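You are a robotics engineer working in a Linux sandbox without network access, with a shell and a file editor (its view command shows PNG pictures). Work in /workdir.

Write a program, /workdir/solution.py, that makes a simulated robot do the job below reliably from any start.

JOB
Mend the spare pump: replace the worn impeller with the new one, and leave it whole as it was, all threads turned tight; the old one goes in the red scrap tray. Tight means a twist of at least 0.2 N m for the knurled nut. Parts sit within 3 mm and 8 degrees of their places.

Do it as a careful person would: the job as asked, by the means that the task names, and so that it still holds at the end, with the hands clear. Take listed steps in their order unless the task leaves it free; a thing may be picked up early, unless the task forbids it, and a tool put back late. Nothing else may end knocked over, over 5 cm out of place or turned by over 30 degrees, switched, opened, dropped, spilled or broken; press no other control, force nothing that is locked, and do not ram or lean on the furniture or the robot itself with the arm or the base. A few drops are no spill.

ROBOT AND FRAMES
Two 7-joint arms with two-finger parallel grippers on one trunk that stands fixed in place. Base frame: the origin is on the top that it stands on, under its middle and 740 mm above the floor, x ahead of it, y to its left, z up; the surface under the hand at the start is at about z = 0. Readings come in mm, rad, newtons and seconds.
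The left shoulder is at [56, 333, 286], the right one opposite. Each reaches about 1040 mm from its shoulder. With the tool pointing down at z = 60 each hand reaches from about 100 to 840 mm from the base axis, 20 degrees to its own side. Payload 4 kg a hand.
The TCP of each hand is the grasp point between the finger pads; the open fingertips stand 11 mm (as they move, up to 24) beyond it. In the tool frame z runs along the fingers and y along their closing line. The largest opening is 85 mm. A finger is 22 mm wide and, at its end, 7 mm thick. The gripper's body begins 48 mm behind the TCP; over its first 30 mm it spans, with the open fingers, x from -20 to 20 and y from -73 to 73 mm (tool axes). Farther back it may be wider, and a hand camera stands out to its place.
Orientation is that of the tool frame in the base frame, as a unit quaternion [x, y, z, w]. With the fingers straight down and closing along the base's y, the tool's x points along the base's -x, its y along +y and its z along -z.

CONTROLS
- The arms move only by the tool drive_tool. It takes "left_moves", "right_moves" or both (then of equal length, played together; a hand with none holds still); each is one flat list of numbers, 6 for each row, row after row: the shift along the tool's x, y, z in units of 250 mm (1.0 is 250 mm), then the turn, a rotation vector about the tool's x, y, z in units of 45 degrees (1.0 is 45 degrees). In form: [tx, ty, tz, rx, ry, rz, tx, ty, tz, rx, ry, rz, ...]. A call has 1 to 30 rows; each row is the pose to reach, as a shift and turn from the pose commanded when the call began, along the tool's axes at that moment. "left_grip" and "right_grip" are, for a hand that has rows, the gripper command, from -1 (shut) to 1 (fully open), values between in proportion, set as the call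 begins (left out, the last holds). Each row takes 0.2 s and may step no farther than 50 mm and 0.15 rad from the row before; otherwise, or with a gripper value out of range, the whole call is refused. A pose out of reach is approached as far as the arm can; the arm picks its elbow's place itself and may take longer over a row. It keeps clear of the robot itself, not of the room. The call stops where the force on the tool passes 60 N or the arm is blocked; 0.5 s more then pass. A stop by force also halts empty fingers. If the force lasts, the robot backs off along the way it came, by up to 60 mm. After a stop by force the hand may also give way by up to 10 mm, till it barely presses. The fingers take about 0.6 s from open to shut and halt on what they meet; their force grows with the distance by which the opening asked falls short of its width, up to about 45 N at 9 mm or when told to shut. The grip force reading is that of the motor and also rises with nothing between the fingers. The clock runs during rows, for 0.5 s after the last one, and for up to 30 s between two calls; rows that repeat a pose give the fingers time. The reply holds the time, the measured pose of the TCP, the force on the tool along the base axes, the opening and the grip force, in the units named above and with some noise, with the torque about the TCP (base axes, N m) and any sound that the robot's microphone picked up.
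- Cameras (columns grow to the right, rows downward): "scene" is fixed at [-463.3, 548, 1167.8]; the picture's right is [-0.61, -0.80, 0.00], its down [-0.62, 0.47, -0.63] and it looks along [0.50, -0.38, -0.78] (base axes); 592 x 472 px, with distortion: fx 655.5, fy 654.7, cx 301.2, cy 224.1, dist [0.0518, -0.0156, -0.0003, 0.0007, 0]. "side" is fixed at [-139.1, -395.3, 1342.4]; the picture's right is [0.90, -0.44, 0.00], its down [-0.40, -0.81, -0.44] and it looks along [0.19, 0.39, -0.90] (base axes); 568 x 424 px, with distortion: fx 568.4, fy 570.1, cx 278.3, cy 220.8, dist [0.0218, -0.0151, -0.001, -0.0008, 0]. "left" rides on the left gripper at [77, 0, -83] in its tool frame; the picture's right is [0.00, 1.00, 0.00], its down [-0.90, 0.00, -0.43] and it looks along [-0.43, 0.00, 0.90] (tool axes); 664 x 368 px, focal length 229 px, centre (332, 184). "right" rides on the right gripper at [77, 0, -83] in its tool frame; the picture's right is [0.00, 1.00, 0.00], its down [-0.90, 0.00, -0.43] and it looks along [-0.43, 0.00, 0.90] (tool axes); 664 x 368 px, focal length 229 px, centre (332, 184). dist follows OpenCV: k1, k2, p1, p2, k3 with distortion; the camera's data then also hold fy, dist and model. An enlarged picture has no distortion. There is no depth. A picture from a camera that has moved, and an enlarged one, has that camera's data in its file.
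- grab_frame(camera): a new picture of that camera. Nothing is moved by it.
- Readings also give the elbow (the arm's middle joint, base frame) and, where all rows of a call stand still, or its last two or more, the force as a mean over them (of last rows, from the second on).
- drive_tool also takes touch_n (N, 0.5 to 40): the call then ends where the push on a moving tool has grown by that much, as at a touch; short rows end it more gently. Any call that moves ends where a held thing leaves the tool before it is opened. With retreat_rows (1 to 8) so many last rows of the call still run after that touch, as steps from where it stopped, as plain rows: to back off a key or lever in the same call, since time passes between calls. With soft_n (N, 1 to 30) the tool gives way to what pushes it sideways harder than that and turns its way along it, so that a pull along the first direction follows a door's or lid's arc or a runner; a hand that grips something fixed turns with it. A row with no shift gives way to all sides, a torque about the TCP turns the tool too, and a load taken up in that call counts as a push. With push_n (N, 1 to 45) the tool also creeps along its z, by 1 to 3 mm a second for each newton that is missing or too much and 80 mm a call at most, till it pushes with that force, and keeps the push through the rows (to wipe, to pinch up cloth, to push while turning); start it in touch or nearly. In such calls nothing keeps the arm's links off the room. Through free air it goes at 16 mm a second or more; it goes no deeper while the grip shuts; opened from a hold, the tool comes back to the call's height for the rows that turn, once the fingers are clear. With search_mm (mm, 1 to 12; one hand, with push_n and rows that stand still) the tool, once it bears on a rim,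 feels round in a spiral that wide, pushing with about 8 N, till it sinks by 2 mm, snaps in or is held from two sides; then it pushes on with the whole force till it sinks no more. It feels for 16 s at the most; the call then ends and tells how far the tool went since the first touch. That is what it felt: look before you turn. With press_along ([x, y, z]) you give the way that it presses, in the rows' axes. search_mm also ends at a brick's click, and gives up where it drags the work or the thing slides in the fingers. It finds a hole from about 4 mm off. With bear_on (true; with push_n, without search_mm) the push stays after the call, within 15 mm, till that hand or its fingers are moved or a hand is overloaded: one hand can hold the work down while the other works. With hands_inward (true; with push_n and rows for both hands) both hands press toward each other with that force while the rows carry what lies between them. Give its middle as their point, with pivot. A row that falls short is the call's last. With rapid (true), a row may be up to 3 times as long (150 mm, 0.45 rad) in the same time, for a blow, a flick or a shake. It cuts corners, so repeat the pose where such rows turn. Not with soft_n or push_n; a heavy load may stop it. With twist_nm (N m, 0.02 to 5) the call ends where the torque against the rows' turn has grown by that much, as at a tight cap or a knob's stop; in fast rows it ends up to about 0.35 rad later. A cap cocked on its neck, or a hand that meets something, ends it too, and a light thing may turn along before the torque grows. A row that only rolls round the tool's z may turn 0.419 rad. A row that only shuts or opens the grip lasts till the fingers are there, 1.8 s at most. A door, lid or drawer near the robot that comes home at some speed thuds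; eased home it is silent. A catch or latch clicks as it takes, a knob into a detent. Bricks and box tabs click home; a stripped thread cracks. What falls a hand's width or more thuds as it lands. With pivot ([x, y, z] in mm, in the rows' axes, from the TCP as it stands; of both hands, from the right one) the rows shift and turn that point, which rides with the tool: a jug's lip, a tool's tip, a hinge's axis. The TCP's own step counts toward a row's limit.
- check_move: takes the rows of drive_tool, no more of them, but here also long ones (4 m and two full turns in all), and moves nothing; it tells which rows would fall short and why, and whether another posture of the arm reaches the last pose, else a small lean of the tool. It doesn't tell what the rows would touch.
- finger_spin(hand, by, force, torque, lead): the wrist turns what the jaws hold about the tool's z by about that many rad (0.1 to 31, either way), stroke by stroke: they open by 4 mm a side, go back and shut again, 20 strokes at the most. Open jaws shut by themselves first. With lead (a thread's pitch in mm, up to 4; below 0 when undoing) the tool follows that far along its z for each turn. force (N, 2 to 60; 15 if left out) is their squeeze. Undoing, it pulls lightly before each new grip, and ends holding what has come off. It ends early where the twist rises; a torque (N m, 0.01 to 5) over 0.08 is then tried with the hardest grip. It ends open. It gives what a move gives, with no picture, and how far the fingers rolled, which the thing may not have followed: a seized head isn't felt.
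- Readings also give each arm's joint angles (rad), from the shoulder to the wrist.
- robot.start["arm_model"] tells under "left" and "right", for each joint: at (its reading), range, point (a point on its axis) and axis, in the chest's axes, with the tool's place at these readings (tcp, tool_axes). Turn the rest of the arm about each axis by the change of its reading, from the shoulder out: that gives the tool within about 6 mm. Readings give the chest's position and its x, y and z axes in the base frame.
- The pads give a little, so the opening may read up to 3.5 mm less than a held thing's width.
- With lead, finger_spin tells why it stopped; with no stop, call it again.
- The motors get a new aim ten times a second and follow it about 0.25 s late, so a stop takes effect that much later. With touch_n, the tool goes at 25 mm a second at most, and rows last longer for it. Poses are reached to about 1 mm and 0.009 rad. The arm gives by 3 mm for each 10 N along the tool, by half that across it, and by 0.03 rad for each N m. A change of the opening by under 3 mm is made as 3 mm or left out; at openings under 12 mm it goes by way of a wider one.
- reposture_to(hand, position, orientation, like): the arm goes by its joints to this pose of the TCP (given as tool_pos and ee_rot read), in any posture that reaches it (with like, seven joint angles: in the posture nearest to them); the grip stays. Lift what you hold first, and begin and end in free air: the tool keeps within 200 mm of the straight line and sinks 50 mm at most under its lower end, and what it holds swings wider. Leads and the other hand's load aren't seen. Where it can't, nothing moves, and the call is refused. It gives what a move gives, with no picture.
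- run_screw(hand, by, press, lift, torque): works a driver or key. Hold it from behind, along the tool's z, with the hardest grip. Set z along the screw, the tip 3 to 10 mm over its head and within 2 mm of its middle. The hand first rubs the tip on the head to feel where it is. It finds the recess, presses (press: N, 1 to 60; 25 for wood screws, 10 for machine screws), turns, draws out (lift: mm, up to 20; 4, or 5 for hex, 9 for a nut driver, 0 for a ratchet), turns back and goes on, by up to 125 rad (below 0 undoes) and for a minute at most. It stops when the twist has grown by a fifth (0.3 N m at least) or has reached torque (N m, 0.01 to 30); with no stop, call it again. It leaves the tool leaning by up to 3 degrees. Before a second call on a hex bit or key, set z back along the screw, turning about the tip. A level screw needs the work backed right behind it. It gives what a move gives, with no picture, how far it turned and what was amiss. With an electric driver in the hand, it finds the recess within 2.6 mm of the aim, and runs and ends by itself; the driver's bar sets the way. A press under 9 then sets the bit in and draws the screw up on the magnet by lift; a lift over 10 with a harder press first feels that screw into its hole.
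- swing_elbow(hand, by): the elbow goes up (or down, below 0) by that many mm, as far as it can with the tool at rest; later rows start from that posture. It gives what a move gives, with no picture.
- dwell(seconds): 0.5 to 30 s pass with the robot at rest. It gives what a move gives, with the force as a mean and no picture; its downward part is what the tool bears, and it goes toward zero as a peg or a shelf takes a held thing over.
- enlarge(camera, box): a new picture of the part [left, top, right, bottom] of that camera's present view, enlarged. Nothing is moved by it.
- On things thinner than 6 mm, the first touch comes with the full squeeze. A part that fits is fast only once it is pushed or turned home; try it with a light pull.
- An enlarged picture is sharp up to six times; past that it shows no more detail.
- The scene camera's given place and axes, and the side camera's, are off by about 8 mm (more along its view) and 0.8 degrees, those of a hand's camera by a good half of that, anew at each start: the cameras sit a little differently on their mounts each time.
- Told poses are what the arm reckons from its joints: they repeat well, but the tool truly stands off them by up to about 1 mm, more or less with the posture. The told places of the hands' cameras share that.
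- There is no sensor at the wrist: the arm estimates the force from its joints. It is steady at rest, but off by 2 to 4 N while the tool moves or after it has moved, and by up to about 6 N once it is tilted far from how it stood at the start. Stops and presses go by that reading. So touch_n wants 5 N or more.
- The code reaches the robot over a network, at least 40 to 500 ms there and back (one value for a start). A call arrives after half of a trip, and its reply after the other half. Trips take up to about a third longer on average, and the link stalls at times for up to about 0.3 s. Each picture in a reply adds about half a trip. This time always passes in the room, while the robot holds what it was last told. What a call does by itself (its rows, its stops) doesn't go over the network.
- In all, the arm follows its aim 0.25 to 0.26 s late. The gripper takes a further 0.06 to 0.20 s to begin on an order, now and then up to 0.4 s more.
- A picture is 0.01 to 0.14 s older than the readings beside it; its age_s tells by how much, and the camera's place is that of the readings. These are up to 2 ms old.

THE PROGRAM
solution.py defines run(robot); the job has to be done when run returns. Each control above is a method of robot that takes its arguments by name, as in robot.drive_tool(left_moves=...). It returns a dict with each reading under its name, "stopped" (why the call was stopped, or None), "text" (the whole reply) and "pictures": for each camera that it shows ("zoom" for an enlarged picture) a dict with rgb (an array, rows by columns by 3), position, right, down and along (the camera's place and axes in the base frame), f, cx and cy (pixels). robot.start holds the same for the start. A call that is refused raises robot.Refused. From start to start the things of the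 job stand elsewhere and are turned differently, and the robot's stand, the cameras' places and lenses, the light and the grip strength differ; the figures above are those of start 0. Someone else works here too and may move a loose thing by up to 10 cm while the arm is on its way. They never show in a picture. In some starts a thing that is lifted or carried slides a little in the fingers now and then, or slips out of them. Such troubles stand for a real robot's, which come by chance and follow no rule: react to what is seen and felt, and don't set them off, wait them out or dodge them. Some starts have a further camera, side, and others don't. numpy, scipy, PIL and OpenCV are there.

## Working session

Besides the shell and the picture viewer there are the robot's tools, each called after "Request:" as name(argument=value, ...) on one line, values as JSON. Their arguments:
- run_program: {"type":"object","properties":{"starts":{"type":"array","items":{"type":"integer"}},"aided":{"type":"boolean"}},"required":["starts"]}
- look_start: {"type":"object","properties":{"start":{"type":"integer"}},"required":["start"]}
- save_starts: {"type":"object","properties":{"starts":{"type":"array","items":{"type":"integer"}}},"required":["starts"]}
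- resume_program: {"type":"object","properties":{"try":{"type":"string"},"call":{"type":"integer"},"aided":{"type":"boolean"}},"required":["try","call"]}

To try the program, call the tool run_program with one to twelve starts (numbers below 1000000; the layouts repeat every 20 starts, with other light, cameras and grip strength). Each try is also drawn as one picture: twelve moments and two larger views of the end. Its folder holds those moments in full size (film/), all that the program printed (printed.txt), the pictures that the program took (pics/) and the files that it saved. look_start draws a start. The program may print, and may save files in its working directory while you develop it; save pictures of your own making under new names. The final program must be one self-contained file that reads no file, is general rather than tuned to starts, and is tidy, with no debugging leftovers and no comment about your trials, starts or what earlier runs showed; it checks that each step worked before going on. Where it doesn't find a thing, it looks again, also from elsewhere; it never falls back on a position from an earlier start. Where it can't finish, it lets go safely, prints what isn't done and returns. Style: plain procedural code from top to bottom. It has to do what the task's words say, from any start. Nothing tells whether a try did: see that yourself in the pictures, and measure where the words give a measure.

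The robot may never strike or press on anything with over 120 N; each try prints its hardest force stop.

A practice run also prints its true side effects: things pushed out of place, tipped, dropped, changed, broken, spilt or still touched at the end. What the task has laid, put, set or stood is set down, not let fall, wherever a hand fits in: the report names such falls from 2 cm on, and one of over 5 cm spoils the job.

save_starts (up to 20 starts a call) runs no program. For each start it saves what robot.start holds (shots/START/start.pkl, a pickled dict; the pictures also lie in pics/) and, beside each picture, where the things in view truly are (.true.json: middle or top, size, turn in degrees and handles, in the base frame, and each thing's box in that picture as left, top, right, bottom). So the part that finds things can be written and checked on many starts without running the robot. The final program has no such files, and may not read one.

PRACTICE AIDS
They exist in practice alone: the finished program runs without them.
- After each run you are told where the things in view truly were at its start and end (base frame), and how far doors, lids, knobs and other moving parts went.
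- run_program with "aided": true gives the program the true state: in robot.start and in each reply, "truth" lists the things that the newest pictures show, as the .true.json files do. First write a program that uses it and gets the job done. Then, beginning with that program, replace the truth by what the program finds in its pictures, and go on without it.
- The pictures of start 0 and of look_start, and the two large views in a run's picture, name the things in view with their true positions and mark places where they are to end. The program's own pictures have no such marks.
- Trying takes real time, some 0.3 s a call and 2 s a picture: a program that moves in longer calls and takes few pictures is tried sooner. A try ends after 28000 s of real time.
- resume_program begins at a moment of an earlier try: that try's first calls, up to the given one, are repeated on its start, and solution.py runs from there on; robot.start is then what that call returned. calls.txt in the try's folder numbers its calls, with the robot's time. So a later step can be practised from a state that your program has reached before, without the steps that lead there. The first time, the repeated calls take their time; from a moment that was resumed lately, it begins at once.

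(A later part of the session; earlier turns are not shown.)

View /workdir/view/s.png

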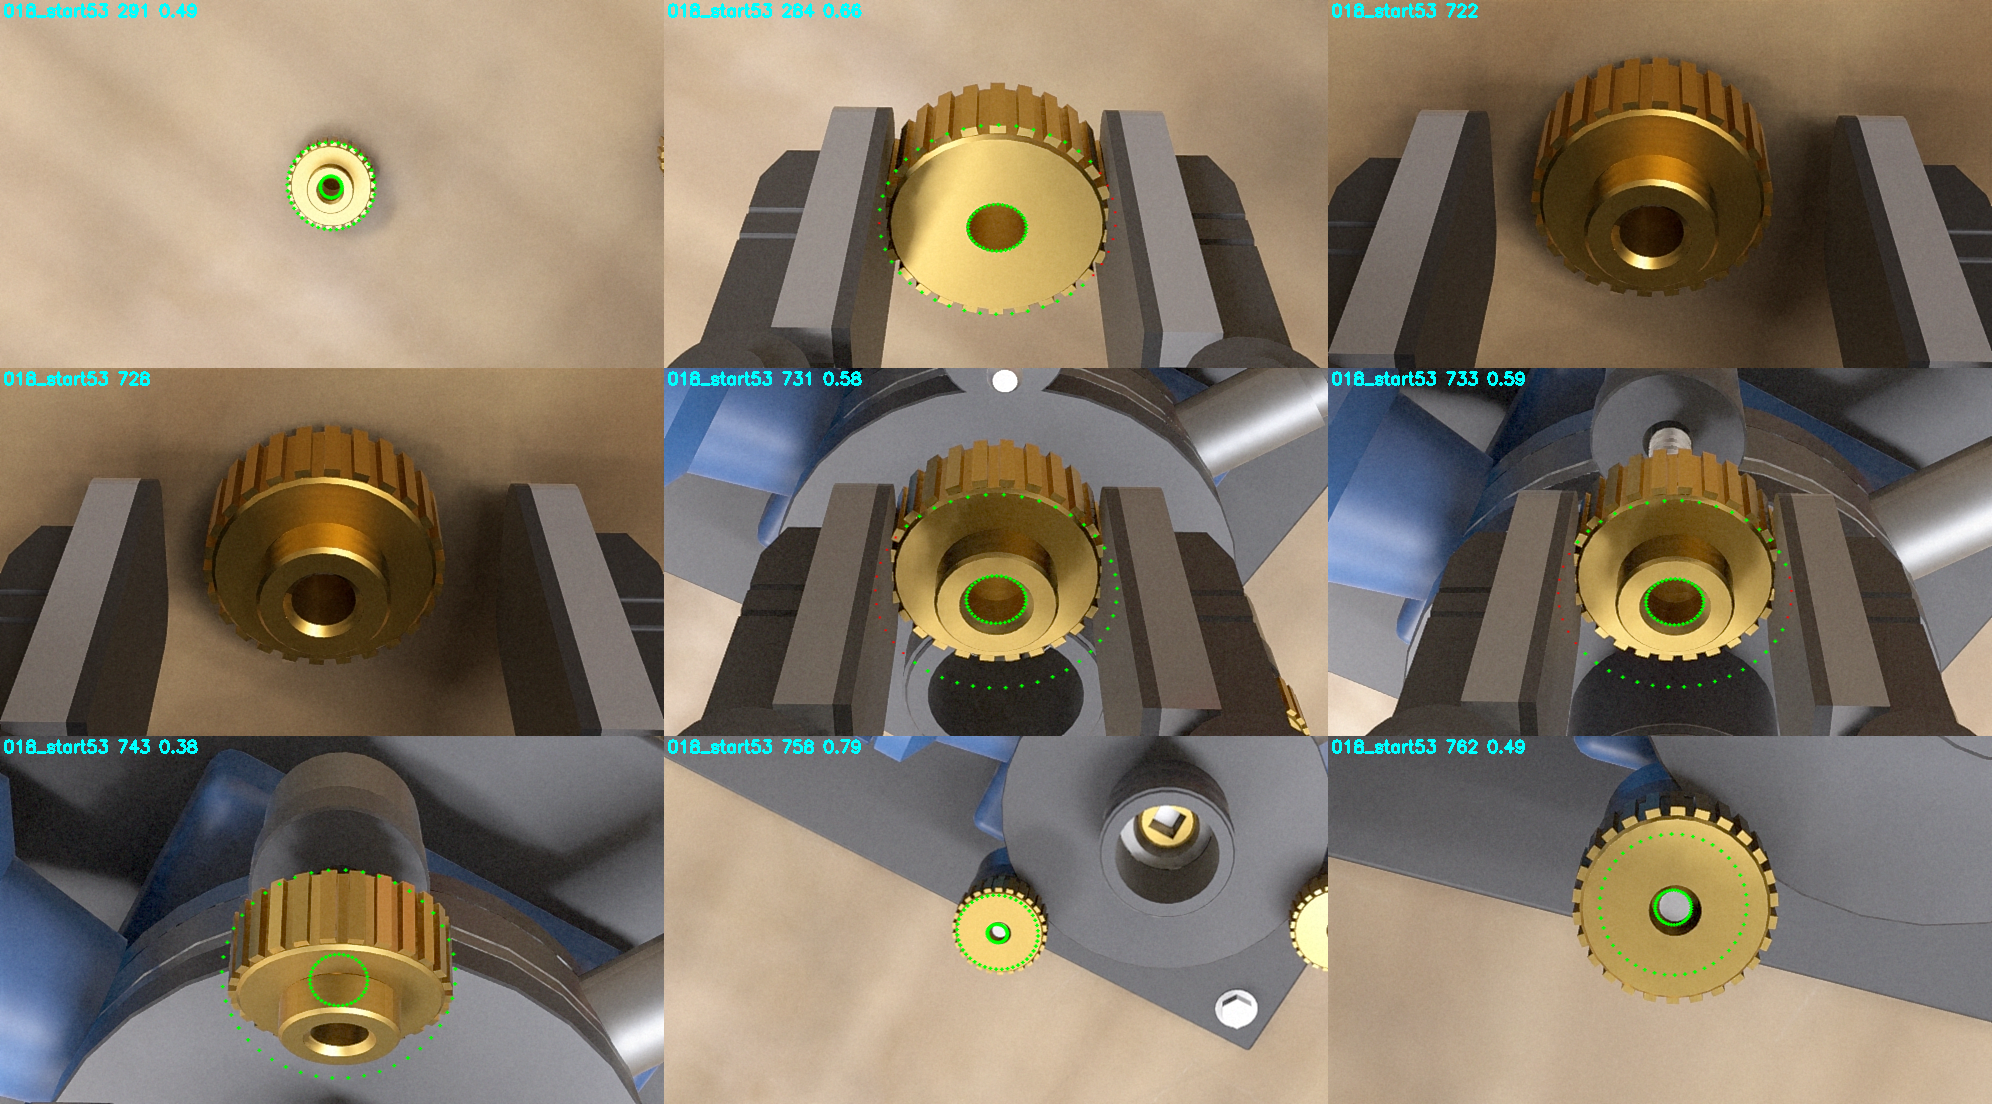

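```bash
cd /workdir && wc -l dev/core.py dev/hooks.py && sed -n 1,420p dev/core.py
```

```text
 1126 dev/core.py
   90 dev/hooks.py
 1216 total
"""Mend the spare pump: open it, swap the worn impeller for the new one, close it, tighten the nuts.

All things are found with the hand cameras, by fitting their edges to enlarged pictures.
Lengths are in mm and angles in rad. A pose is [x, y, z of the thing's underside, yaw].
"""
from types import SimpleNamespace as Record

import cv2
import numpy as np
from scipy.ndimage import binary_dilation, binary_opening, distance_transform_edt
from scipy.optimize import least_squares
from scipy.spatial.transform import Rotation

UPPER_ARM, FOREARM, WRIST_TO_TCP, SHOULDER_Z = 420.8, 314.3, 309.5, 285.8
FINGERTIP = 24.0        # how far the nearly shut fingers reach beyond the TCP
CARRY_Z = 138.0         # TCP height at which a held part clears the pump
HIGH_Z = 345.0          # TCP height at which it clears everything on the bench
LEANS = (0.0, -0.17, 0.17, -0.35, 0.35)
STUD_RADIUS, STUD_ANGLES = 54.0, np.radians([60, 180, 300])
PITCH = 1.0
THREAD = 6.0            # a nut's travel from the thread's start to its seat
TIGHT = 0.32            # N m; the job asks for 0.2
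TRAY_FLOOR = 4.0
GOOD_FIT = 0.35         # edge agreement that confirms a thing at its expected place
SURE_FIT = 0.55         # and that tells it from other things anywhere
FAR_LIMIT = 320.0       # beyond this, from the pump along its motor, the bench's back wall is near
CELL = 4.0              # of the bench map
FIRST_STATIONS = [(330, 220), (330, -220), (250, 0), (230, 380), (230, -380)]


class Trouble(Exception):
    """A step can't be done."""


class Slipped(Trouble):
    """The part is no longer in the fingers."""


# ---------------------------------------------------------------- geometry

def wrap(angle, period=2 * np.pi):
    return (angle + period / 2) % period - period / 2


def spun(yaw):
    return Rotation.from_euler('z', yaw).as_matrix()


def heading(angle):
    return np.array([np.cos(angle), np.sin(angle)])


def apart(points, point):
    """Level distance."""
    return np.linalg.norm(np.asarray(points)[..., :2] - np.asarray(point)[:2], axis=-1)


def grid(centre, n, step, z):
    line = np.arange(-n, n + 1) * step
    x, y = np.meshgrid(line + centre[0], line + centre[1], indexing='ij')
    return np.dstack([x, y, np.full(x.shape, z)])


def placed(edges, pose):
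    """Edge points are rows of a position and a level normal."""
    turn = spun(pose[3])
    return np.c_[edges[:, :3] @ turn.T + pose[:3], edges[:, 3:] @ turn.T]


def relative(points, pose):
    """Points in the axes of a pose."""
    return (np.asarray(points)[..., :2] - pose[:2]) @ spun(pose[3])[:2, :2]


def ring(radius, z, n, centre=(0, 0)):
    normal = heading(np.linspace(0, 2 * np.pi, n, endpoint=False)).T
    return np.c_[centre + radius * normal, np.full(n, z), normal, np.zeros(n)]


def square(half, z, n):
    side = np.array([[half, t * half, z, 1, 0, 0] for t in np.linspace(-0.75, 0.75, n)])
    return np.vstack([placed(side, [0, 0, 0, k * np.pi / 2]) for k in range(4)])


def at_studs(radius, z, n):
    return np.vstack([ring(radius, z, n, STUD_RADIUS * heading(a)) for a in STUD_ANGLES])


def stud_pose(pump, k):
    return np.array([*(pump[:2] + STUD_RADIUS * heading(pump[3] + STUD_ANGLES[k])), NUT.seat, 0])


# Shapes. period: the turn after which it looks the same (0 if round); marks: the radius of
# the edges that show its turn; step: of the search; hold: TCP height over its underside when
# gripped; seat and entry: its underside's height at home in the pump, and just clear of it.
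NUT = Record(edges=np.vstack([ring(13, 14.4, 44), ring(3.2, 15, 40)]),
             radius=13, height=15, period=0, marks=0, step=0.4,
             hold=27, width=25.7, opening=38, seat=56, entry=71)
COVER = Record(edges=np.vstack([ring(46, 8, 60), ring(13.6, 36, 40), ring(17.6, 36, 20),
                                at_studs(11.5, 8, 16), at_studs(3.6, 8, 16)]),
               radius=66, height=36, period=2 * np.pi / 3, marks=54, step=1.0,
               hold=38, width=34.8, opening=52, seat=48, entry=72)
PLATE = Record(edges=np.vstack([ring(34, 2, 60), ring(9.1, 18, 40), ring(12.7, 18, 16)]),
               radius=34, height=18, period=0, marks=0, step=0.7,
               hold=29, width=25.6, opening=42, seat=44, entry=62)
IMPELLER = Record(edges=np.vstack([ring(27, 2, 44), ring(7.5, 25.5, 20), square(3.9, 26, 10)]),
                  radius=27, height=26, period=np.pi / 2, marks=5, step=0.5,
                  hold=37.5, width=15.8, opening=32, seat=32, entry=52)
PUMP = Record(edges=np.vstack([ring(46, 56, 30), ring(13.6, 84, 20), at_studs(12.7, 70.5, 20)]),
              radius=67, height=84, period=2 * np.pi / 3, marks=54, step=1.5,
              middle=(60, 0), half_size=(130, 68))
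TRAY = Record(radius=96, middle=(0, 0), half_size=(75, 60))
MAP = grid((400, 0), 210, CELL, 0.0)[80:340]


# ---------------------------------------------------------------- arm motion

def make_arm(robot, name):
    """p and R are the commanded pose of the TCP; mount corrects the camera's told place."""
    picture = robot.start['pictures'][name]
    foot = np.array(robot.start['arm_model'][name]['point'][0][:2])
    arm = Record(robot=robot, name=name, reply=robot.start, foot=foot, side=np.sign(foot[1]),
                 yaw=0.0, lean=0.0, parked=False, load=None, offset=None,
                 mount=np.zeros(6), pump=None, wood=None)
    resync(arm)
    arm.lens = Record(at=(picture['position'] - arm.p) @ arm.R, axes=arm.R.T @ camera_axes(picture),
                      f=picture['f'], centre=np.array([picture['cx'], picture['cy']]),
                      size=np.array(picture['rgb'].shape[1::-1]))
    return arm


def reading(arm, key):
    return np.array(arm.reply[f'{arm.name}_{key}'], float)


def measured(arm):
    return reading(arm, 'tool_pos'), Rotation.from_quat(reading(arm, 'ee_rot')).as_matrix()


def measured_yaw(arm):
    across = measured(arm)[1][:, 1]
    return arm.yaw + wrap(np.arctan2(-across[0], across[1]) - arm.yaw)


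def resync(arm):
    arm.p, arm.R = measured(arm)
    arm.yaw = measured_yaw(arm)


def tool_axes(yaw, lean=0.0):
    """Fingers down, the camera on the side of -heading(yaw), leaning about the closing line."""
    return spun(yaw) @ Rotation.from_euler('y', lean).as_matrix() @ np.diag([-1.0, 1.0, -1.0])


def bearing(arm, p):
    return np.arctan2(p[1] - arm.foot[1], p[0] - arm.foot[0])


def easy_yaw(arm, p):
    """The yaw with the wrist in the middle of its range."""
    return bearing(arm, p) + np.pi


def reach_limits(z, lean=0.0):
    """Least and greatest distance of the TCP from the arm's foot."""
    up = z + WRIST_TO_TCP * np.cos(lean) - SHOULDER_Z
    return np.sqrt(np.maximum(np.array([252.0, 718.0]) ** 2 - up ** 2, 0)) + WRIST_TO_TCP * np.sin(lean)


def reaches(arm, points, z, lean=0.0):
    distance = apart(points, arm.foot)
    return (distance > max(reach_limits(z, lean)[0], 120)) & (distance < reach_limits(max(z, CARRY_Z), lean)[1])


def hop(arm, p, yaw, lean=0.0):
    """Go by the joints to a pose, with the elbow straight up."""
    out = apart(p, arm.foot) - WRIST_TO_TCP * np.sin(lean)
    up = p[2] + WRIST_TO_TCP * np.cos(lean) - SHOULDER_Z
    elbow = np.arccos(np.clip((out ** 2 + up ** 2 - UPPER_ARM ** 2 - FOREARM ** 2) / (2 * UPPER_ARM * FOREARM), -1, 1))
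    shoulder = np.arctan2(out, up) - np.arctan2(FOREARM * np.sin(elbow), UPPER_ARM + FOREARM * np.cos(elbow))
    like = [-arm.side * bearing(arm, p), shoulder, 0, elbow, 0, np.pi - shoulder - elbow - lean,
            -arm.side * wrap(yaw - easy_yaw(arm, p))]
    p, R = np.array(p[:3], float), tool_axes(yaw, lean)
    arm.reply = arm.robot.reposture_to(hand=arm.name, position=p.tolist(), like=np.array(like).tolist(),
                                       orientation=Rotation.from_matrix(R).as_quat().tolist())
    arm.p, arm.R, arm.yaw, arm.lean, arm.parked = p, R, yaw, lean, False
    if arm.reply['stopped']:
        resync(arm)
        check_load(arm)
        raise Trouble(f'the {arm.name} arm was stopped: {arm.reply["stopped"]}')


def in_reach(arm, p, z):
    """The point nearest to p at this height that the upright hand can go to."""
    least, most = reach_limits(z)
    distance = np.clip(apart(p, arm.foot), max(least + 5, 180), most)
    return np.array([*(arm.foot + distance * heading(bearing(arm, p))), z])


def way_points(arm, p, yaw, n):
    """Positions and yaws that divide the straight way to a pose into n parts."""
    turns = np.linspace(wrap(arm.yaw - easy_yaw(arm, arm.p)), wrap(yaw - easy_yaw(arm, p)), n + 1)
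    points = [in_reach(arm, q, q[2]) for q in np.linspace(arm.p, p[:3], n + 1)]
    return [(q, easy_yaw(arm, q) + turn) for q, turn in zip(points, turns)][1:-1]


def glide(arm, p, yaw, lean=0.0):
    """Go to a pose in short hops, since a long one would swing out in an arc."""
    for q, turn in way_points(arm, p, yaw, int(abs(bearing(arm, p) - bearing(arm, arm.p)) / 0.6) + 1):
        hop(arm, q, turn, lean)
    hop(arm, p, yaw, lean)


def rows(shift, turn, n):
    return (np.arange(1, n + 1)[:, None] / n * np.r_[shift / 250, turn / (np.pi / 4)]).ravel().tolist()


def can_move(arm, shift, turn=0.0):
    """Whether a shift (base axes) and a turn of the yaw are in reach."""
    moves = rows(np.array(shift) @ arm.R, np.array([0, 0, -turn]), 5)
    return 'every row is in reach' in arm.robot.check_move(**{f'{arm.name}_moves': moves})['text']


def drive(arm, shift, turn, n, **options):
    """Shift and turn in the tool's axes, in n rows. False if the move ended early."""
    arm.reply = arm.robot.drive_tool(**{f'{arm.name}_moves': rows(shift, turn, n)}, **options)
    arm.p, arm.R = arm.p + arm.R @ shift, arm.R @ Rotation.from_rotvec(turn).as_matrix()
    done = not arm.reply['stopped'] and not any('out of reach' in key for key in arm.reply)
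    if not done or 'push_n' in options:
        resync(arm)
    check_load(arm)
    return done


def go(arm, p, yaw=None, step=45.0, **options):
    """Move along a straight line."""
    arm.yaw = arm.yaw if yaw is None else arm.yaw + wrap(yaw - arm.yaw)
    shift = (np.array(p[:3]) - arm.p) @ arm.R
    turn = Rotation.from_matrix(arm.R.T @ tool_axes(arm.yaw, arm.lean)).as_rotvec()
    n = max(min(np.linalg.norm(shift) / step, 29), np.linalg.norm(turn) / 0.14)
    return drive(arm, shift, turn, int(n) + 1, **options)


def go_to_height(arm, z, **options):
    return go(arm, [*arm.p[:2], z], **options)


def settle(arm, p, within=0.4):
    """Move till the measured position is p."""
    for _ in range(4):
        miss = measured(arm)[0] - p[:3]
        if np.hypot(*miss[:2]) < within and abs(miss[2]) < 1.2:
            return
        arm.p = measured(arm)[0]
        go(arm, p)


def roll(arm, yaw, rise=0.0, **options):
    """Turn the upright tool to this yaw; returns how far it went."""
    start, turn = arm.yaw, yaw - arm.yaw
    arm.yaw += turn / 2
    if drive(arm, np.array([0, 0, -rise]), np.array([0, 0, -turn]), int(abs(turn) / 0.4) + 1, **options):
        arm.yaw = yaw
    return arm.yaw - start


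def set_fingers(arm, width):
    arm.load = None
    drive(arm, np.zeros(3), np.zeros(3), 1, **{f'{arm.name}_grip': min(width / 42.5 - 1, 1.0)})


def holds(arm, part):
    return abs(reading(arm, 'grip_width') - part.shape.width) < 3


def check_load(arm):
    part = arm.load
    if part and (not holds(arm, part) or 'left the' in (arm.reply['stopped'] or '')):
        arm.load = None
        part.pose[:3] = [*measured(arm)[0][:2], 0]
        raise Slipped(f'the {part.name} slipped out of the fingers')


# ---------------------------------------------------------------- pictures

def camera_axes(picture):
    return np.array([picture['right'], picture['down'], picture['along']], float).T


def mounted(view, mount):
    at, axes = view.told
    view.at, view.axes = at + axes @ mount[:3], axes @ Rotation.from_rotvec(mount[3:]).as_matrix()
    return view


def project(view, points):
    local = (points - view.at) @ view.axes
    return view.centre + view.f * local[..., :2] / np.maximum(local[..., 2:], 1.0)


def on_level(view, pixel, z):
    ray = view.axes @ np.r_[(pixel - view.centre) / view.f, 1]
    return view.at + ray * (z - view.at[2]) / ray[2]


def sample(view, image, points):
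    pixels = (project(view, points) - 0.5).astype(np.float32)
    return cv2.remap(image, pixels[..., 0], pixels[..., 1], cv2.INTER_LINEAR, borderMode=cv2.BORDER_REPLICATE)


def pixel_size(view, point):
    return np.linalg.norm(point[:3] - view.at) / view.f


def look(arm, pose=None, radius=0.0, height=0.0):
    """A picture of the hand's camera, enlarged to an upright cylinder at the pose."""
    p, R = measured(arm)
    lens, half, middle = arm.lens, arm.lens.size / 2, arm.lens.size / 2
    if pose is not None:
        camera = mounted(Record(told=(p + R @ lens.at, R @ lens.axes), f=lens.f, centre=lens.centre), arm.mount)
        outline = placed(np.vstack([ring(radius, 0, 24), ring(radius, height, 24)]), pose)
        pixels = project(camera, outline[:, :3]).clip(0, lens.size)
        half = half * np.clip((np.ptp(pixels, axis=0) / lens.size).max(), 1 / 6, 1)
        middle = np.clip((pixels.min(0) + pixels.max(0)) / 2, half, lens.size - half)
    box = np.r_[middle - half, middle + half].round().astype(int).tolist()
    picture = arm.robot.enlarge(camera=arm.name, box=box)['pictures']['zoom']
    return make_view(picture, arm.mount, (p, R), reading(arm, 'grip_width'))


def make_view(picture, mount, tool, opening):
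    view = Record(rgb=picture['rgb'], f=picture['f'], centre=np.array([picture['cx'], picture['cy']]),
                  told=(np.array(picture['position'], float), camera_axes(picture)), tool=tool, opening=opening)
    view.tone = cv2.GaussianBlur(np.sqrt(view.rgb.astype(np.float32) + 6), (0, 0), 0.9)
    return mounted(view, mount)


def visible(view, points):
    """Which points are in the picture and not behind a finger."""
    pixels = project(view, points)
    seen = ((pixels > 2) & (pixels < np.array(view.rgb.shape[1::-1]) - 2)).all(-1)
    p, R = view.tool
    eye, ray = (view.at - p) @ R, (points - view.at) @ R
    for x in (11, 0, -11):
        at = eye + ray * np.clip((eye[0] - x) / np.maximum(-ray[..., :1], 1e-3), 0, 1)
        back, out = FINGERTIP + 1 - at[..., 2], np.abs(at[..., 1]) - view.opening / 2
        seen &= ~((np.abs(at[..., 0]) < 12) & (back > 0) & (out > -1) & (out < 9 + 0.6 * back))
    return seen


def edge_field(view, points, step):
    """Edges on a level grid: complex numbers up to size 1, at twice the angle of the normal."""
    blur = 0.6 * step / pixel_size(view, points.mean((0, 1)))
    top = sample(view, cv2.GaussianBlur(view.tone, (0, 0), blur), points)
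    slope = (cv2.Scharr(top, -1, 0, 1) + 1j * cv2.Scharr(top, -1, 1, 0)) / 32
    field = (slope * slope).mean(2)
    return (field / (np.abs(field) + 0.015) * visible(view, points)).astype(np.complex64)


def search(view, shape, guess, reach, turn=np.pi, count=1):
    """The poses within reach and turn of the guess at which the shape's edges match best, and the step."""
    step = max(shape.step, pixel_size(view, guess), reach / 150)
    n, margin = int(reach / step) + 1, int(shape.radius / step) + 2
    levels = shape.edges[:, 2]
    fields = {z: edge_field(view, grid(guess, n + margin, step, guess[2] + z), step) for z in set(levels)}
    turn = min(turn, shape.period / 2)
    yaws = guess[3] + np.linspace(-turn, turn, 2 * int(np.ceil(turn * shape.marks / step / 1.3)) + 1)
    scores = np.zeros((len(yaws), 2 * n + 1, 2 * n + 1), np.float32)
    for score, yaw in zip(scores, yaws):
        edges = placed(shape.edges, [0, 0, 0, yaw])
        cells = margin + np.round(edges[:, :2] / step).astype(int)
        normals = ((edges[:, 3] - 1j * edges[:, 4]) ** 2).astype(np.complex64)
        for (i, j), z, normal in zip(cells, levels, normals):
            score += (fields[z][i:i + 2 * n + 1, j:j + 2 * n + 1] * normal).real
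    best, places, poses = scores.max(0), grid(guess, n, step, guess[2]), []
    for _ in range(count):
        i, j = np.unravel_index(best.argmax(), best.shape)
        poses.append(np.array([*places[i, j], yaws[scores[:, i, j].argmax()]]))
        best[apart(places, places[i, j]) < shape.radius] = -np.inf
    return poses, step


def refine(view, shape, start, step, free_height=False):
    """Pull the pose onto the nearest edges."""
    pose, pixel = start, pixel_size(view, start)
    stiffness = np.array([0.01, 0.01, 0.05 if free_height else 100, 0.1 if shape.period else 1000])
    for window in (1.5 * step + 2 * pixel, step + 2 * pixel, 0.3 + 1.5 * pixel, 0.2 + 1.5 * pixel):
        seen = visible(view, placed(shape.edges, pose)[:, :3])
        if seen.mean() < 0.3:
            break
        edges = placed(shape.edges[seen], pose)
        offsets = np.linspace(-1.5, 1.5, 41)
        normals = edges[:, None, 3:]
        probes = edges[:, None, :3] + window * offsets[:, None] * normals
        slope = np.linalg.norm(sample(view, view.tone, probes + 0.7 * pixel * normals)
                               - sample(view, view.tone, probes - 0.7 * pixel * normals), axis=2)
        peaks = np.pad(slope[:, 1:-1] * (slope[:, 1:-1] >= np.maximum(slope[:, :-2], slope[:, 2:])), ((0, 0), (1, 1)))
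        chosen = np.arange(len(edges)), (np.sqrt(peaks) * np.exp(-offsets ** 2 / 2)).argmax(1)
        weight = peaks[chosen] / (peaks[chosen] + 0.2)
        rays = (probes[chosen] - view.at) / (probes[chosen][:, 2:] - view.at[2])

        def gaps(trial):
            model = placed(shape.edges[seen], trial)
            return ((view.at + rays * (model[:, 2:3] - view.at[2]) - model[:, :3]) * model[:, 3:]).sum(1)

        pose = least_squares(lambda trial: np.r_[gaps(trial) * weight, (trial - start) * stiffness],
                             pose, loss='cauchy', f_scale=window / 4).x
    return pose


def agreement(view, shape, pose):
    """How well the picture's edges run along the shape's: 1 at best, about 0 by chance."""
    edges = placed(shape.edges, pose)
    edges = edges[visible(view, edges[:, :3])][:, None]
    if len(edges) < 0.3 * len(shape.edges):
        return 0.0
    step = max(shape.step, pixel_size(view, pose))
    tone = cv2.GaussianBlur(view.tone, (0, 0), 0.6 * step / pixel_size(view, pose))
    at, normal = edges[..., :3], edges[..., 3:]
    across, along = (((sample(view, tone, at + step * way) - sample(view, tone, at - step * way)) ** 2).mean((1, 2))
                     for way in (normal, np.cross(normal, [0, 0, 1])))
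```

```bash
cd /workdir && sed -n 420,800p dev/core.py
```

```text
                     for way in (normal, np.cross(normal, [0, 0, 1])))
    return ((across - along) / (across + along + 0.016)).mean()


def fit(view, shape, guess, reach, turn=np.pi, free_height=False):
    (pose,), step = search(view, shape, guess, reach, turn)
    pose = refine(view, shape, pose, step, free_height)
    return pose, agreement(view, shape, pose)


def tint(rgb, wood):
    """Lightness, redness and yellowness against the bench top."""
    ratio = np.log((rgb + 8.0) / (wood + 8.0))
    return ratio.mean(-1), ratio[..., 0] - ratio[..., 1], ratio[..., 1] - ratio[..., 2]


def wood_colour(view):
    """The commonest colour under the camera."""
    points = grid(view.tool[0], 50, 5.0, 0.0)
    rgb = sample(view, cv2.blur(view.rgb, (3, 3)), points)[visible(view, points)][::7].astype(float)
    hues = np.c_[tint(rgb, np.zeros(3))[1:]]
    alike = np.linalg.norm(hues[:, None] - hues, axis=2) < 0.07
    return np.median(rgb[alike[alike.sum(1).argmax()]], axis=0)


def tints_round(arm, view, point, radius):
    return tint(sample(view, cv2.blur(view.rgb, (3, 3)), grid(point, 8, radius / 12, point[2])), arm.wood)


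def is_brass(arm, view, pose):
    return np.percentile(tints_round(arm, view, pose[:3] + [0, 0, 6], IMPELLER.radius)[2], 70) > 0.28


def see_tray(arm, view, centre, reach):
    """The pose of the oblong that best covers what is red; dark things may hide a part of it."""
    points = grid(centre, int((reach + TRAY.radius) / CELL), CELL, 18.0)
    light, red, yellow = tint(sample(view, view.rgb, points), arm.wood)
    votes = np.where((red > 0.2) & (red > yellow), 1.0, -1.0 * (light > -0.6)) * visible(view, points)
    best, pose = 0.4, None
    for yaw in np.arange(0, np.pi, 0.1):
        gap = outside(grid((0, 0), 30, CELL, 0.0), TRAY, np.array([0, 0, 0, yaw]))
        scores = [cv2.filter2D(image, -1, mask / mask.sum(), borderType=cv2.BORDER_CONSTANT)
                  for image, mask in ((votes, gap < 0), (votes.clip(0), (gap > 4) & (gap < 24)))]
        score = scores[0] - scores[1]
        if score.max() > best:
            best, pose = score.max(), np.array([*points[np.unravel_index(score.argmax(), score.shape)][:2], 0, yaw])
    return pose


def measure(arm, shape, guess, reach=6.0, turn=0.25, free_height=False):
    """The shape's pose from a close picture of the guessed place, or None if it isn't there."""
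    view = look(arm, guess, shape.radius + reach, shape.height)
    pose, score = fit(view, shape, guess, reach, turn, free_height)
    return pose if score > GOOD_FIT else None


# ---------------------------------------------------------------- the bench

def outside(points, shape, pose):
    """Level distance from a thing's outline, below zero within it."""
    if shape is not PUMP and shape is not TRAY:
        return apart(points, pose) - shape.radius
    beyond = np.abs(relative(points, pose) - shape.middle) - shape.half_size
    return np.linalg.norm(beyond.clip(0), axis=-1) + beyond.max(-1).clip(None, 0)


def room(job, points, but=(), kept=False):
    """Distance from the known things, and perhaps from the places kept for them."""
    gaps = [outside(points, thing.shape, pose) for thing in job.things if not any(thing is other for other in but)
            for pose in (thing.pose, thing.place if kept else None) if pose is not None]
    return np.min(gaps + [np.full(points.shape[:-1], 1000.0)], axis=0)


def near_wall(job, points):
    return job.pump.pose is not None and relative(points, job.pump.pose)[..., 0] > FAR_LIMIT


def robot_room(job, points):
    """Distance from the arms' feet and the post between them."""
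    return np.min([apart(points, foot) for foot in [(0, 0)] + [arm.foot for arm in job.arms]], axis=0) - 55


def update_map(job, arm, view):
    """Note where the bench top is bare; right under the hand the new picture alone counts."""
    top = sample(view, cv2.GaussianBlur(view.rgb.astype(np.float32), (0, 0), 0.8), MAP)
    light, red, yellow = tint(top, arm.wood)
    slope = np.sqrt(sum(cv2.Scharr(np.log(top + 8), -1, i, 1 - i) ** 2 for i in (0, 1)).mean(2)) / 32
    marked = (np.hypot(red / 0.14, yellow / 0.25) > 1) | (slope > 0.08) | (light < -1.2)
    marked = binary_opening(binary_dilation(marked, iterations=1), np.ones((4, 4)))
    seen = visible(view, MAP) & (apart(MAP, view.at) < 600)
    job.bare[seen & (apart(MAP, view.tool[0]) < 150)] = False
    job.checked |= apart(MAP, view.tool[0]) < 80
    job.bare |= seen & ~binary_dilation(marked, iterations=2)
    update_clearance(job)


def update_clearance(job):
    """Whatever is neither bare nor a known thing nor the robot's own ground may be tall."""
    job.bare |= room(job, MAP) < 35
    tall = binary_opening(~job.bare & (MAP[..., 0] > 130), np.ones((4, 4)))
    job.clearance = distance_transform_edt(~tall) * CELL


def clearance(job, points):
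    cells = np.round((np.asarray(points)[..., :2] - MAP[0, 0, :2]) / CELL).astype(int)
    cells = cells.clip(0, np.array(job.clearance.shape) - 1)
    return job.clearance[cells[..., 0], cells[..., 1]]


def hand_room(job, p, yaw):
    """How far the gripper and its camera stay from tall things."""
    return min(clearance(job, p) - 75, clearance(job, p[:2] - 77 * heading(yaw)) - 35)


def travel(job, arm, p, yaw=None, lean=0.0):
    """Go to a pose at carrying height or above, over the top of whatever is in the way."""
    p, yaw = np.array(p), easy_yaw(arm, p) if yaw is None else yaw
    if near_wall(job, p):
        raise Trouble('the place is too near the wall')
    for other in job.arms:
        if other is not arm and not other.parked:
            park(job, other)
    if arm.p[2] < CARRY_Z - 5:
        go_to_height(arm, CARRY_Z)
    ends = [hand_room(job, *end) - 8 for end in ((arm.p, arm.yaw), (p, yaw)) if end[0][2] < HIGH_Z - 20]
    if any(hand_room(job, q, turn) < max(min([5] + ends), -30)
           for q, turn in way_points(arm, p, yaw, 30) if q[2] < HIGH_Z - 20):
        if arm.p[2] < HIGH_Z - 5:
            hop(arm, in_reach(arm, arm.p, HIGH_Z), arm.yaw, arm.lean)
        if p[2] < HIGH_Z - 5:
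            glide(arm, in_reach(arm, p, HIGH_Z), yaw, lean)
    glide(arm, p, yaw, lean)


def park(job, arm):
    """Put the hand high up at its own side."""
    if arm.p[2] < CARRY_Z - 5:
        go_to_height(arm, CARRY_Z)
    if arm.p[2] < HIGH_Z - 5:
        hop(arm, in_reach(arm, arm.p, HIGH_Z), arm.yaw, arm.lean)
    for angle in (bearing(arm, arm.p), arm.side * np.pi / 3):
        hop(arm, [*(arm.foot + 210 * heading(angle)), 470], angle + np.pi)
    arm.parked = True


def overview(job, arm, p, yaw=None):
    """Look down on a place from high up."""
    travel(job, arm, in_reach(arm, p, HIGH_Z), yaw)
    view = look(arm)
    if arm.wood is None:
        arm.wood = wood_colour(view)
    update_map(job, arm, view)
    return view


def recognise(job, arm, thing, view, centre, reach):
    """Try the likeliest places in a wide picture, each with a close one."""
    shape = thing.shape
    if thing is job.tray:
        pose = see_tray(arm, view, centre, reach)
        thing.pose = thing.pose if pose is None else pose
        return pose is not None
    yaw = 0.0 if thing.pose is None else thing.pose[3]
    guesses = search(view, shape, np.array([*centre[:2], 0, yaw]), reach, count=12)[0]
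    guesses = [guess for guess in guesses if room(job, guess, but=[thing, job.tray]) > 0 and not near_wall(job, guess)]
    for guess in guesses[:3]:
        close = look(arm, guess, shape.radius + 20, shape.height)
        pose, score = fit(close, shape, guess, 20, free_height=arm.pump is None)
        if score < SURE_FIT or abs(pose[2]) > 25:
            continue
        if shape is not IMPELLER or is_brass(arm, close, pose) == (thing is job.new):
            thing.pose = np.array([*pose[:2], 0, pose[3]])
            if thing is job.pump:
                face_motor(arm, view, thing.pose)
            update_clearance(job)
            return True
    return False


def face_motor(arm, view, pose):
    """Of the pump's three alike-looking turns, take the one that has the blue motor ahead."""
    yaws = pose[3] + PUMP.period * np.arange(3)
    pose[3] = min(yaws, key=lambda yaw: np.sum(tints_round(arm, view, [*(pose[:2] + 125 * heading(yaw)), 55], 30)))


def find(job, thing):
    """Look for a thing from above: round its last place, then all over the bench."""
    places = FIRST_STATIONS
    if job.pump.pose is not None:
        places = [job.pump.pose[:2] + (spun(job.pump.pose[3]) @ [x, y, 0])[:2]
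                  for x in (100, -120) for y in (280, -280, 0, 480, -480)]
    stations = [(p, 0.0) for p in places]
    if thing.pose is not None:
        stations.sort(key=lambda station: apart(station[0], thing.pose))
        stations = [(thing.pose[:2].copy(), turn) for turn in (0.0, 2.0, -2.0)] + stations
    job.checked[:] = False
    for p, turn in stations:
        arm = min(job.arms, key=lambda a: abs(apart(p, a.foot) - 400) + 150 * a.parked)
        try:
            view = overview(job, arm, p, easy_yaw(arm, p) + turn)
        except job.robot.Refused:
            continue
        if recognise(job, arm, thing, look(arm, [*p, 0, 0], 170), p, 150) or recognise(job, arm, thing, view, p, 350):
            return
    raise Trouble(f'the {thing.name} is nowhere to be seen')


def free_place(job, part, grips):
    """A place on the bench for the part, in reach of all these grips and seen from above to be bare."""
    shape, pump = part.shape, job.pump.pose
    usable = (apart(MAP, pump) < 600) & (robot_room(job, MAP) > 100) & (MAP[..., 0] > 140) & ~near_wall(job, MAP)
    for arm, lean in grips:
        usable &= reaches(arm, MAP, shape.hold - 15, lean) & (apart(MAP, arm.foot) < 650)
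    for _ in range(10):
        gap = room(job, MAP, but=[part], kept=True) - max(shape.radius, 30)
        way = np.min([clearance(job, pump[:3] + share * (MAP - pump[:3])) for share in np.linspace(0.2, 1, 9)], axis=0)
        cost = (apart(MAP, pump) + 3 * np.maximum(120 - job.clearance, 0) + 3 * np.maximum(95 - way, 0)
                + 6 * np.maximum(40 - gap, 0) + sum(np.maximum(300 - apart(MAP, arm.foot), 0) for arm, _ in grips))
        cost[~usable | (gap < 12) | (job.clearance < max(shape.radius + 15, 65))] = np.inf
        best = np.unravel_index(cost.argmin(), cost.shape)
        if np.isinf(cost[best]):
            break
        if job.checked[best]:
            return np.array([*MAP[best], 0])
        overview(job, grips[0][0], MAP[best])
        job.checked[best] = True
    raise Trouble(f'there is no free place for the {part.name}')


# ---------------------------------------------------------------- finding the work

def survey(job):
    for arm in job.arms:
        set_fingers(arm, 85)
        go(arm, [360, arm.side * np.clip(arm.side * arm.p[1], 150, 450), 400])
        park(job, arm)
    wanted = [job.pump, job.tray, job.new]
    for arm, station in zip(job.arms, FIRST_STATIONS):
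        view = overview(job, arm, station, np.pi)
        for thing in wanted:
            if thing.pose is None:
                recognise(job, arm, thing, view, station, 350)
    for thing in wanted:
        if thing.pose is None:
            find(job, thing)


def calibrate(job, arm):
    """Find how the hand's camera sits, and the pump by this arm's reckoning, from the three nuts
    as seen at several turns and heights of the hand."""
    prior = np.array([4, 4, 8, 0.008, 0.008, 0.008]) / 0.15
    state, sights = np.r_[np.zeros(6), job.pump.pose], []

    def misfit(trial):
        gaps = [on_level(mounted(view, trial[:6]), pixel, NUT.seat + NUT.height)[:2] - stud_pose(trial[6:], k)[:2]
                for view, k, pixel in sights]
        return np.r_[np.ravel(gaps), trial[:6] / prior, trial[8]]

    overview(job, arm, job.pump.pose)
    for stud, z, turn in ((None, 210, 0), (None, 210, 2.1), (None, 210, -2.1), (None, 125, -2.1), (None, 125, 2.1),
                          (0, 125, 0), (1, 125, 0), (2, 125, 0)):
        over = state[6:] if stud is None else stud_pose(state[6:], stud)
        if not reaches(arm, over, z):
            continue
        try:
            hop(arm, [*over[:2], z], easy_yaw(arm, over) + turn)
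        except job.robot.Refused:
            continue
        view = look(arm, np.array([*state[6:8], NUT.seat, 0]), 72 if sights else 95, NUT.height)
        for k in range(3):
            pose, score = fit(view, NUT, stud_pose(state[6:], k), 25 if len(sights) < 6 else 10)
            if score > GOOD_FIT:
                sights.append((view, k, project(view, pose[:3] + [0, 0, NUT.height])))
        state = least_squares(misfit, state, loss='soft_l1', f_scale=0.3, x_scale='jac').x
        arm.mount = state[:6]
    if len(sights) >= 7 and np.percentile(np.abs(misfit(state)), 75) < 0.6:
        arm.pump = state[6:]
    else:
        arm.mount = np.zeros(6)


def locate_work(job):
    survey(job)
    for arm in job.arms[::-1]:
        calibrate(job, arm)
    ready = [arm for arm in job.arms if arm.pump is not None]
    if not ready:
        raise Trouble('the pump could not be measured')
    job.pump.pose = ready[0].pump.copy()
    for part in job.nuts + [job.cover, job.plate, job.worn]:
        part.pose = home(job.pump.pose, part)
    find(job, job.tray)
    for part in [job.cover, job.plate] + job.nuts:
        part.place = free_place(job, part, grips_at(job, part.shape, part.pose, upright=True)[:1])


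def home(pump, part):
    """The part's pose in the pump."""
    if part.shape is NUT:
        return stud_pose(pump, part.stud)
    return np.array([*pump[:2], part.shape.seat, pump[3]])


# ---------------------------------------------------------------- handling parts

def grips_at(job, shape, pose, upright=False):
    """The (arm, lean) pairs that can hold a part at this pose, the handiest first."""
    arms = sorted(job.arms, key=lambda arm: abs(apart(pose, arm.foot) - 400) + 300 * arm.parked)
    return [(arm, lean) for lean in LEANS[:1 if upright else None] for arm in arms
            if reaches(arm, pose, pose[2] + shape.hold, lean) and (arm.pump is not None or not upright)]


def grip_point(shape, pose, yaw, lean):
    """Where the TCP goes, so that the ends of the pads take the part."""
    lift = shape.hold - 19 + 11 * abs(np.sin(lean))
    return pose[:3] + [0, 0, lift] - 19 * tool_axes(yaw, lean)[:, 2]


def hover(job, arm, part, pose, lean=0.0, yaws=None):
    """Go to carrying height over a pose, at the first of the yaws that is in reach,
    or else turned so that fingers and camera have room below."""
    def crowding(yaw):
        across = np.outer([-1, 1], [*heading(yaw + np.pi / 2), 0])
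        fingers = pose[:3] + np.vstack([across * (part.shape.opening / 2 + out) for out in (8, 30)])
        camera = pose[:3] - [*(85 * heading(yaw)), 0]
        cost = np.maximum(70 - min(clearance(job, camera), robot_room(job, camera)), 0)
        cost += np.maximum(40 - np.minimum(clearance(job, fingers), robot_room(job, fingers)), 0).sum()
        if pose[2] < TRAY_FLOOR:
            cost += np.maximum(20 - room(job, fingers, but=[part]), 0).sum()
        return cost + 8 * abs(wrap(yaw - easy - 1.3 * part.misses))

    easy = easy_yaw(arm, pose)
    if yaws is None:
        yaws = [easy] if lean else easy + np.arange(-6, 7) * 0.45
        if part.shape is COVER and not arm.load and not lean:
            yaws = pose[3] + STUD_ANGLES  # the camera then sees two of its three ears
        yaws = sorted(yaws, key=crowding)
    for yaw in yaws:
        if abs(wrap(yaw - easy)) > 2.9:
            continue
        p = grip_point(part.shape, pose, yaw, lean)
        try:
            travel(job, arm, [*p[:2], CARRY_Z], yaw, lean)
        except job.robot.Refused:
            continue
        if can_move(arm, p - arm.p):
            return True
    return False


def grip(job, arm, part, lean):
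    """Look at the part, go down and shut the fingers on it. False if it was not where it should be."""
    shape = part.shape
    if not hover(job, arm, part, part.pose, lean):
        raise Trouble(f'the {arm.name} hand has no way to the {part.name}')
    set_fingers(arm, shape.opening)
    pose = measure(arm, shape, part.pose, 20, np.pi)
    part.misses += 1
    if pose is None:
        if not recognise(job, arm, part, look(arm), part.pose, 130) and not (in_pump(part) and part.misses < 4):
            find(job, part)
        return False
    part.pose = pose
    settle(arm, [*grip_point(shape, pose, arm.yaw, lean)[:2], CARRY_Z], within=1.5)
    arrived = go(arm, grip_point(shape, pose, arm.yaw, lean), touch_n=10)
    pose = measure(arm, shape, pose) if arrived else None
    if pose is not None:
        part.pose = pose
        settle(arm, grip_point(shape, pose, arm.yaw, lean), within=0.6)
        set_fingers(arm, 0)
        if holds(arm, part):
            arm.load, part.misses = part, 0
            note_offset(arm, pose)
            return True
        set_fingers(arm, shape.opening)
    go_to_height(arm, CARRY_Z)
    return False


def note_offset(arm, pose):
    yaw = measured_yaw(arm)
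```

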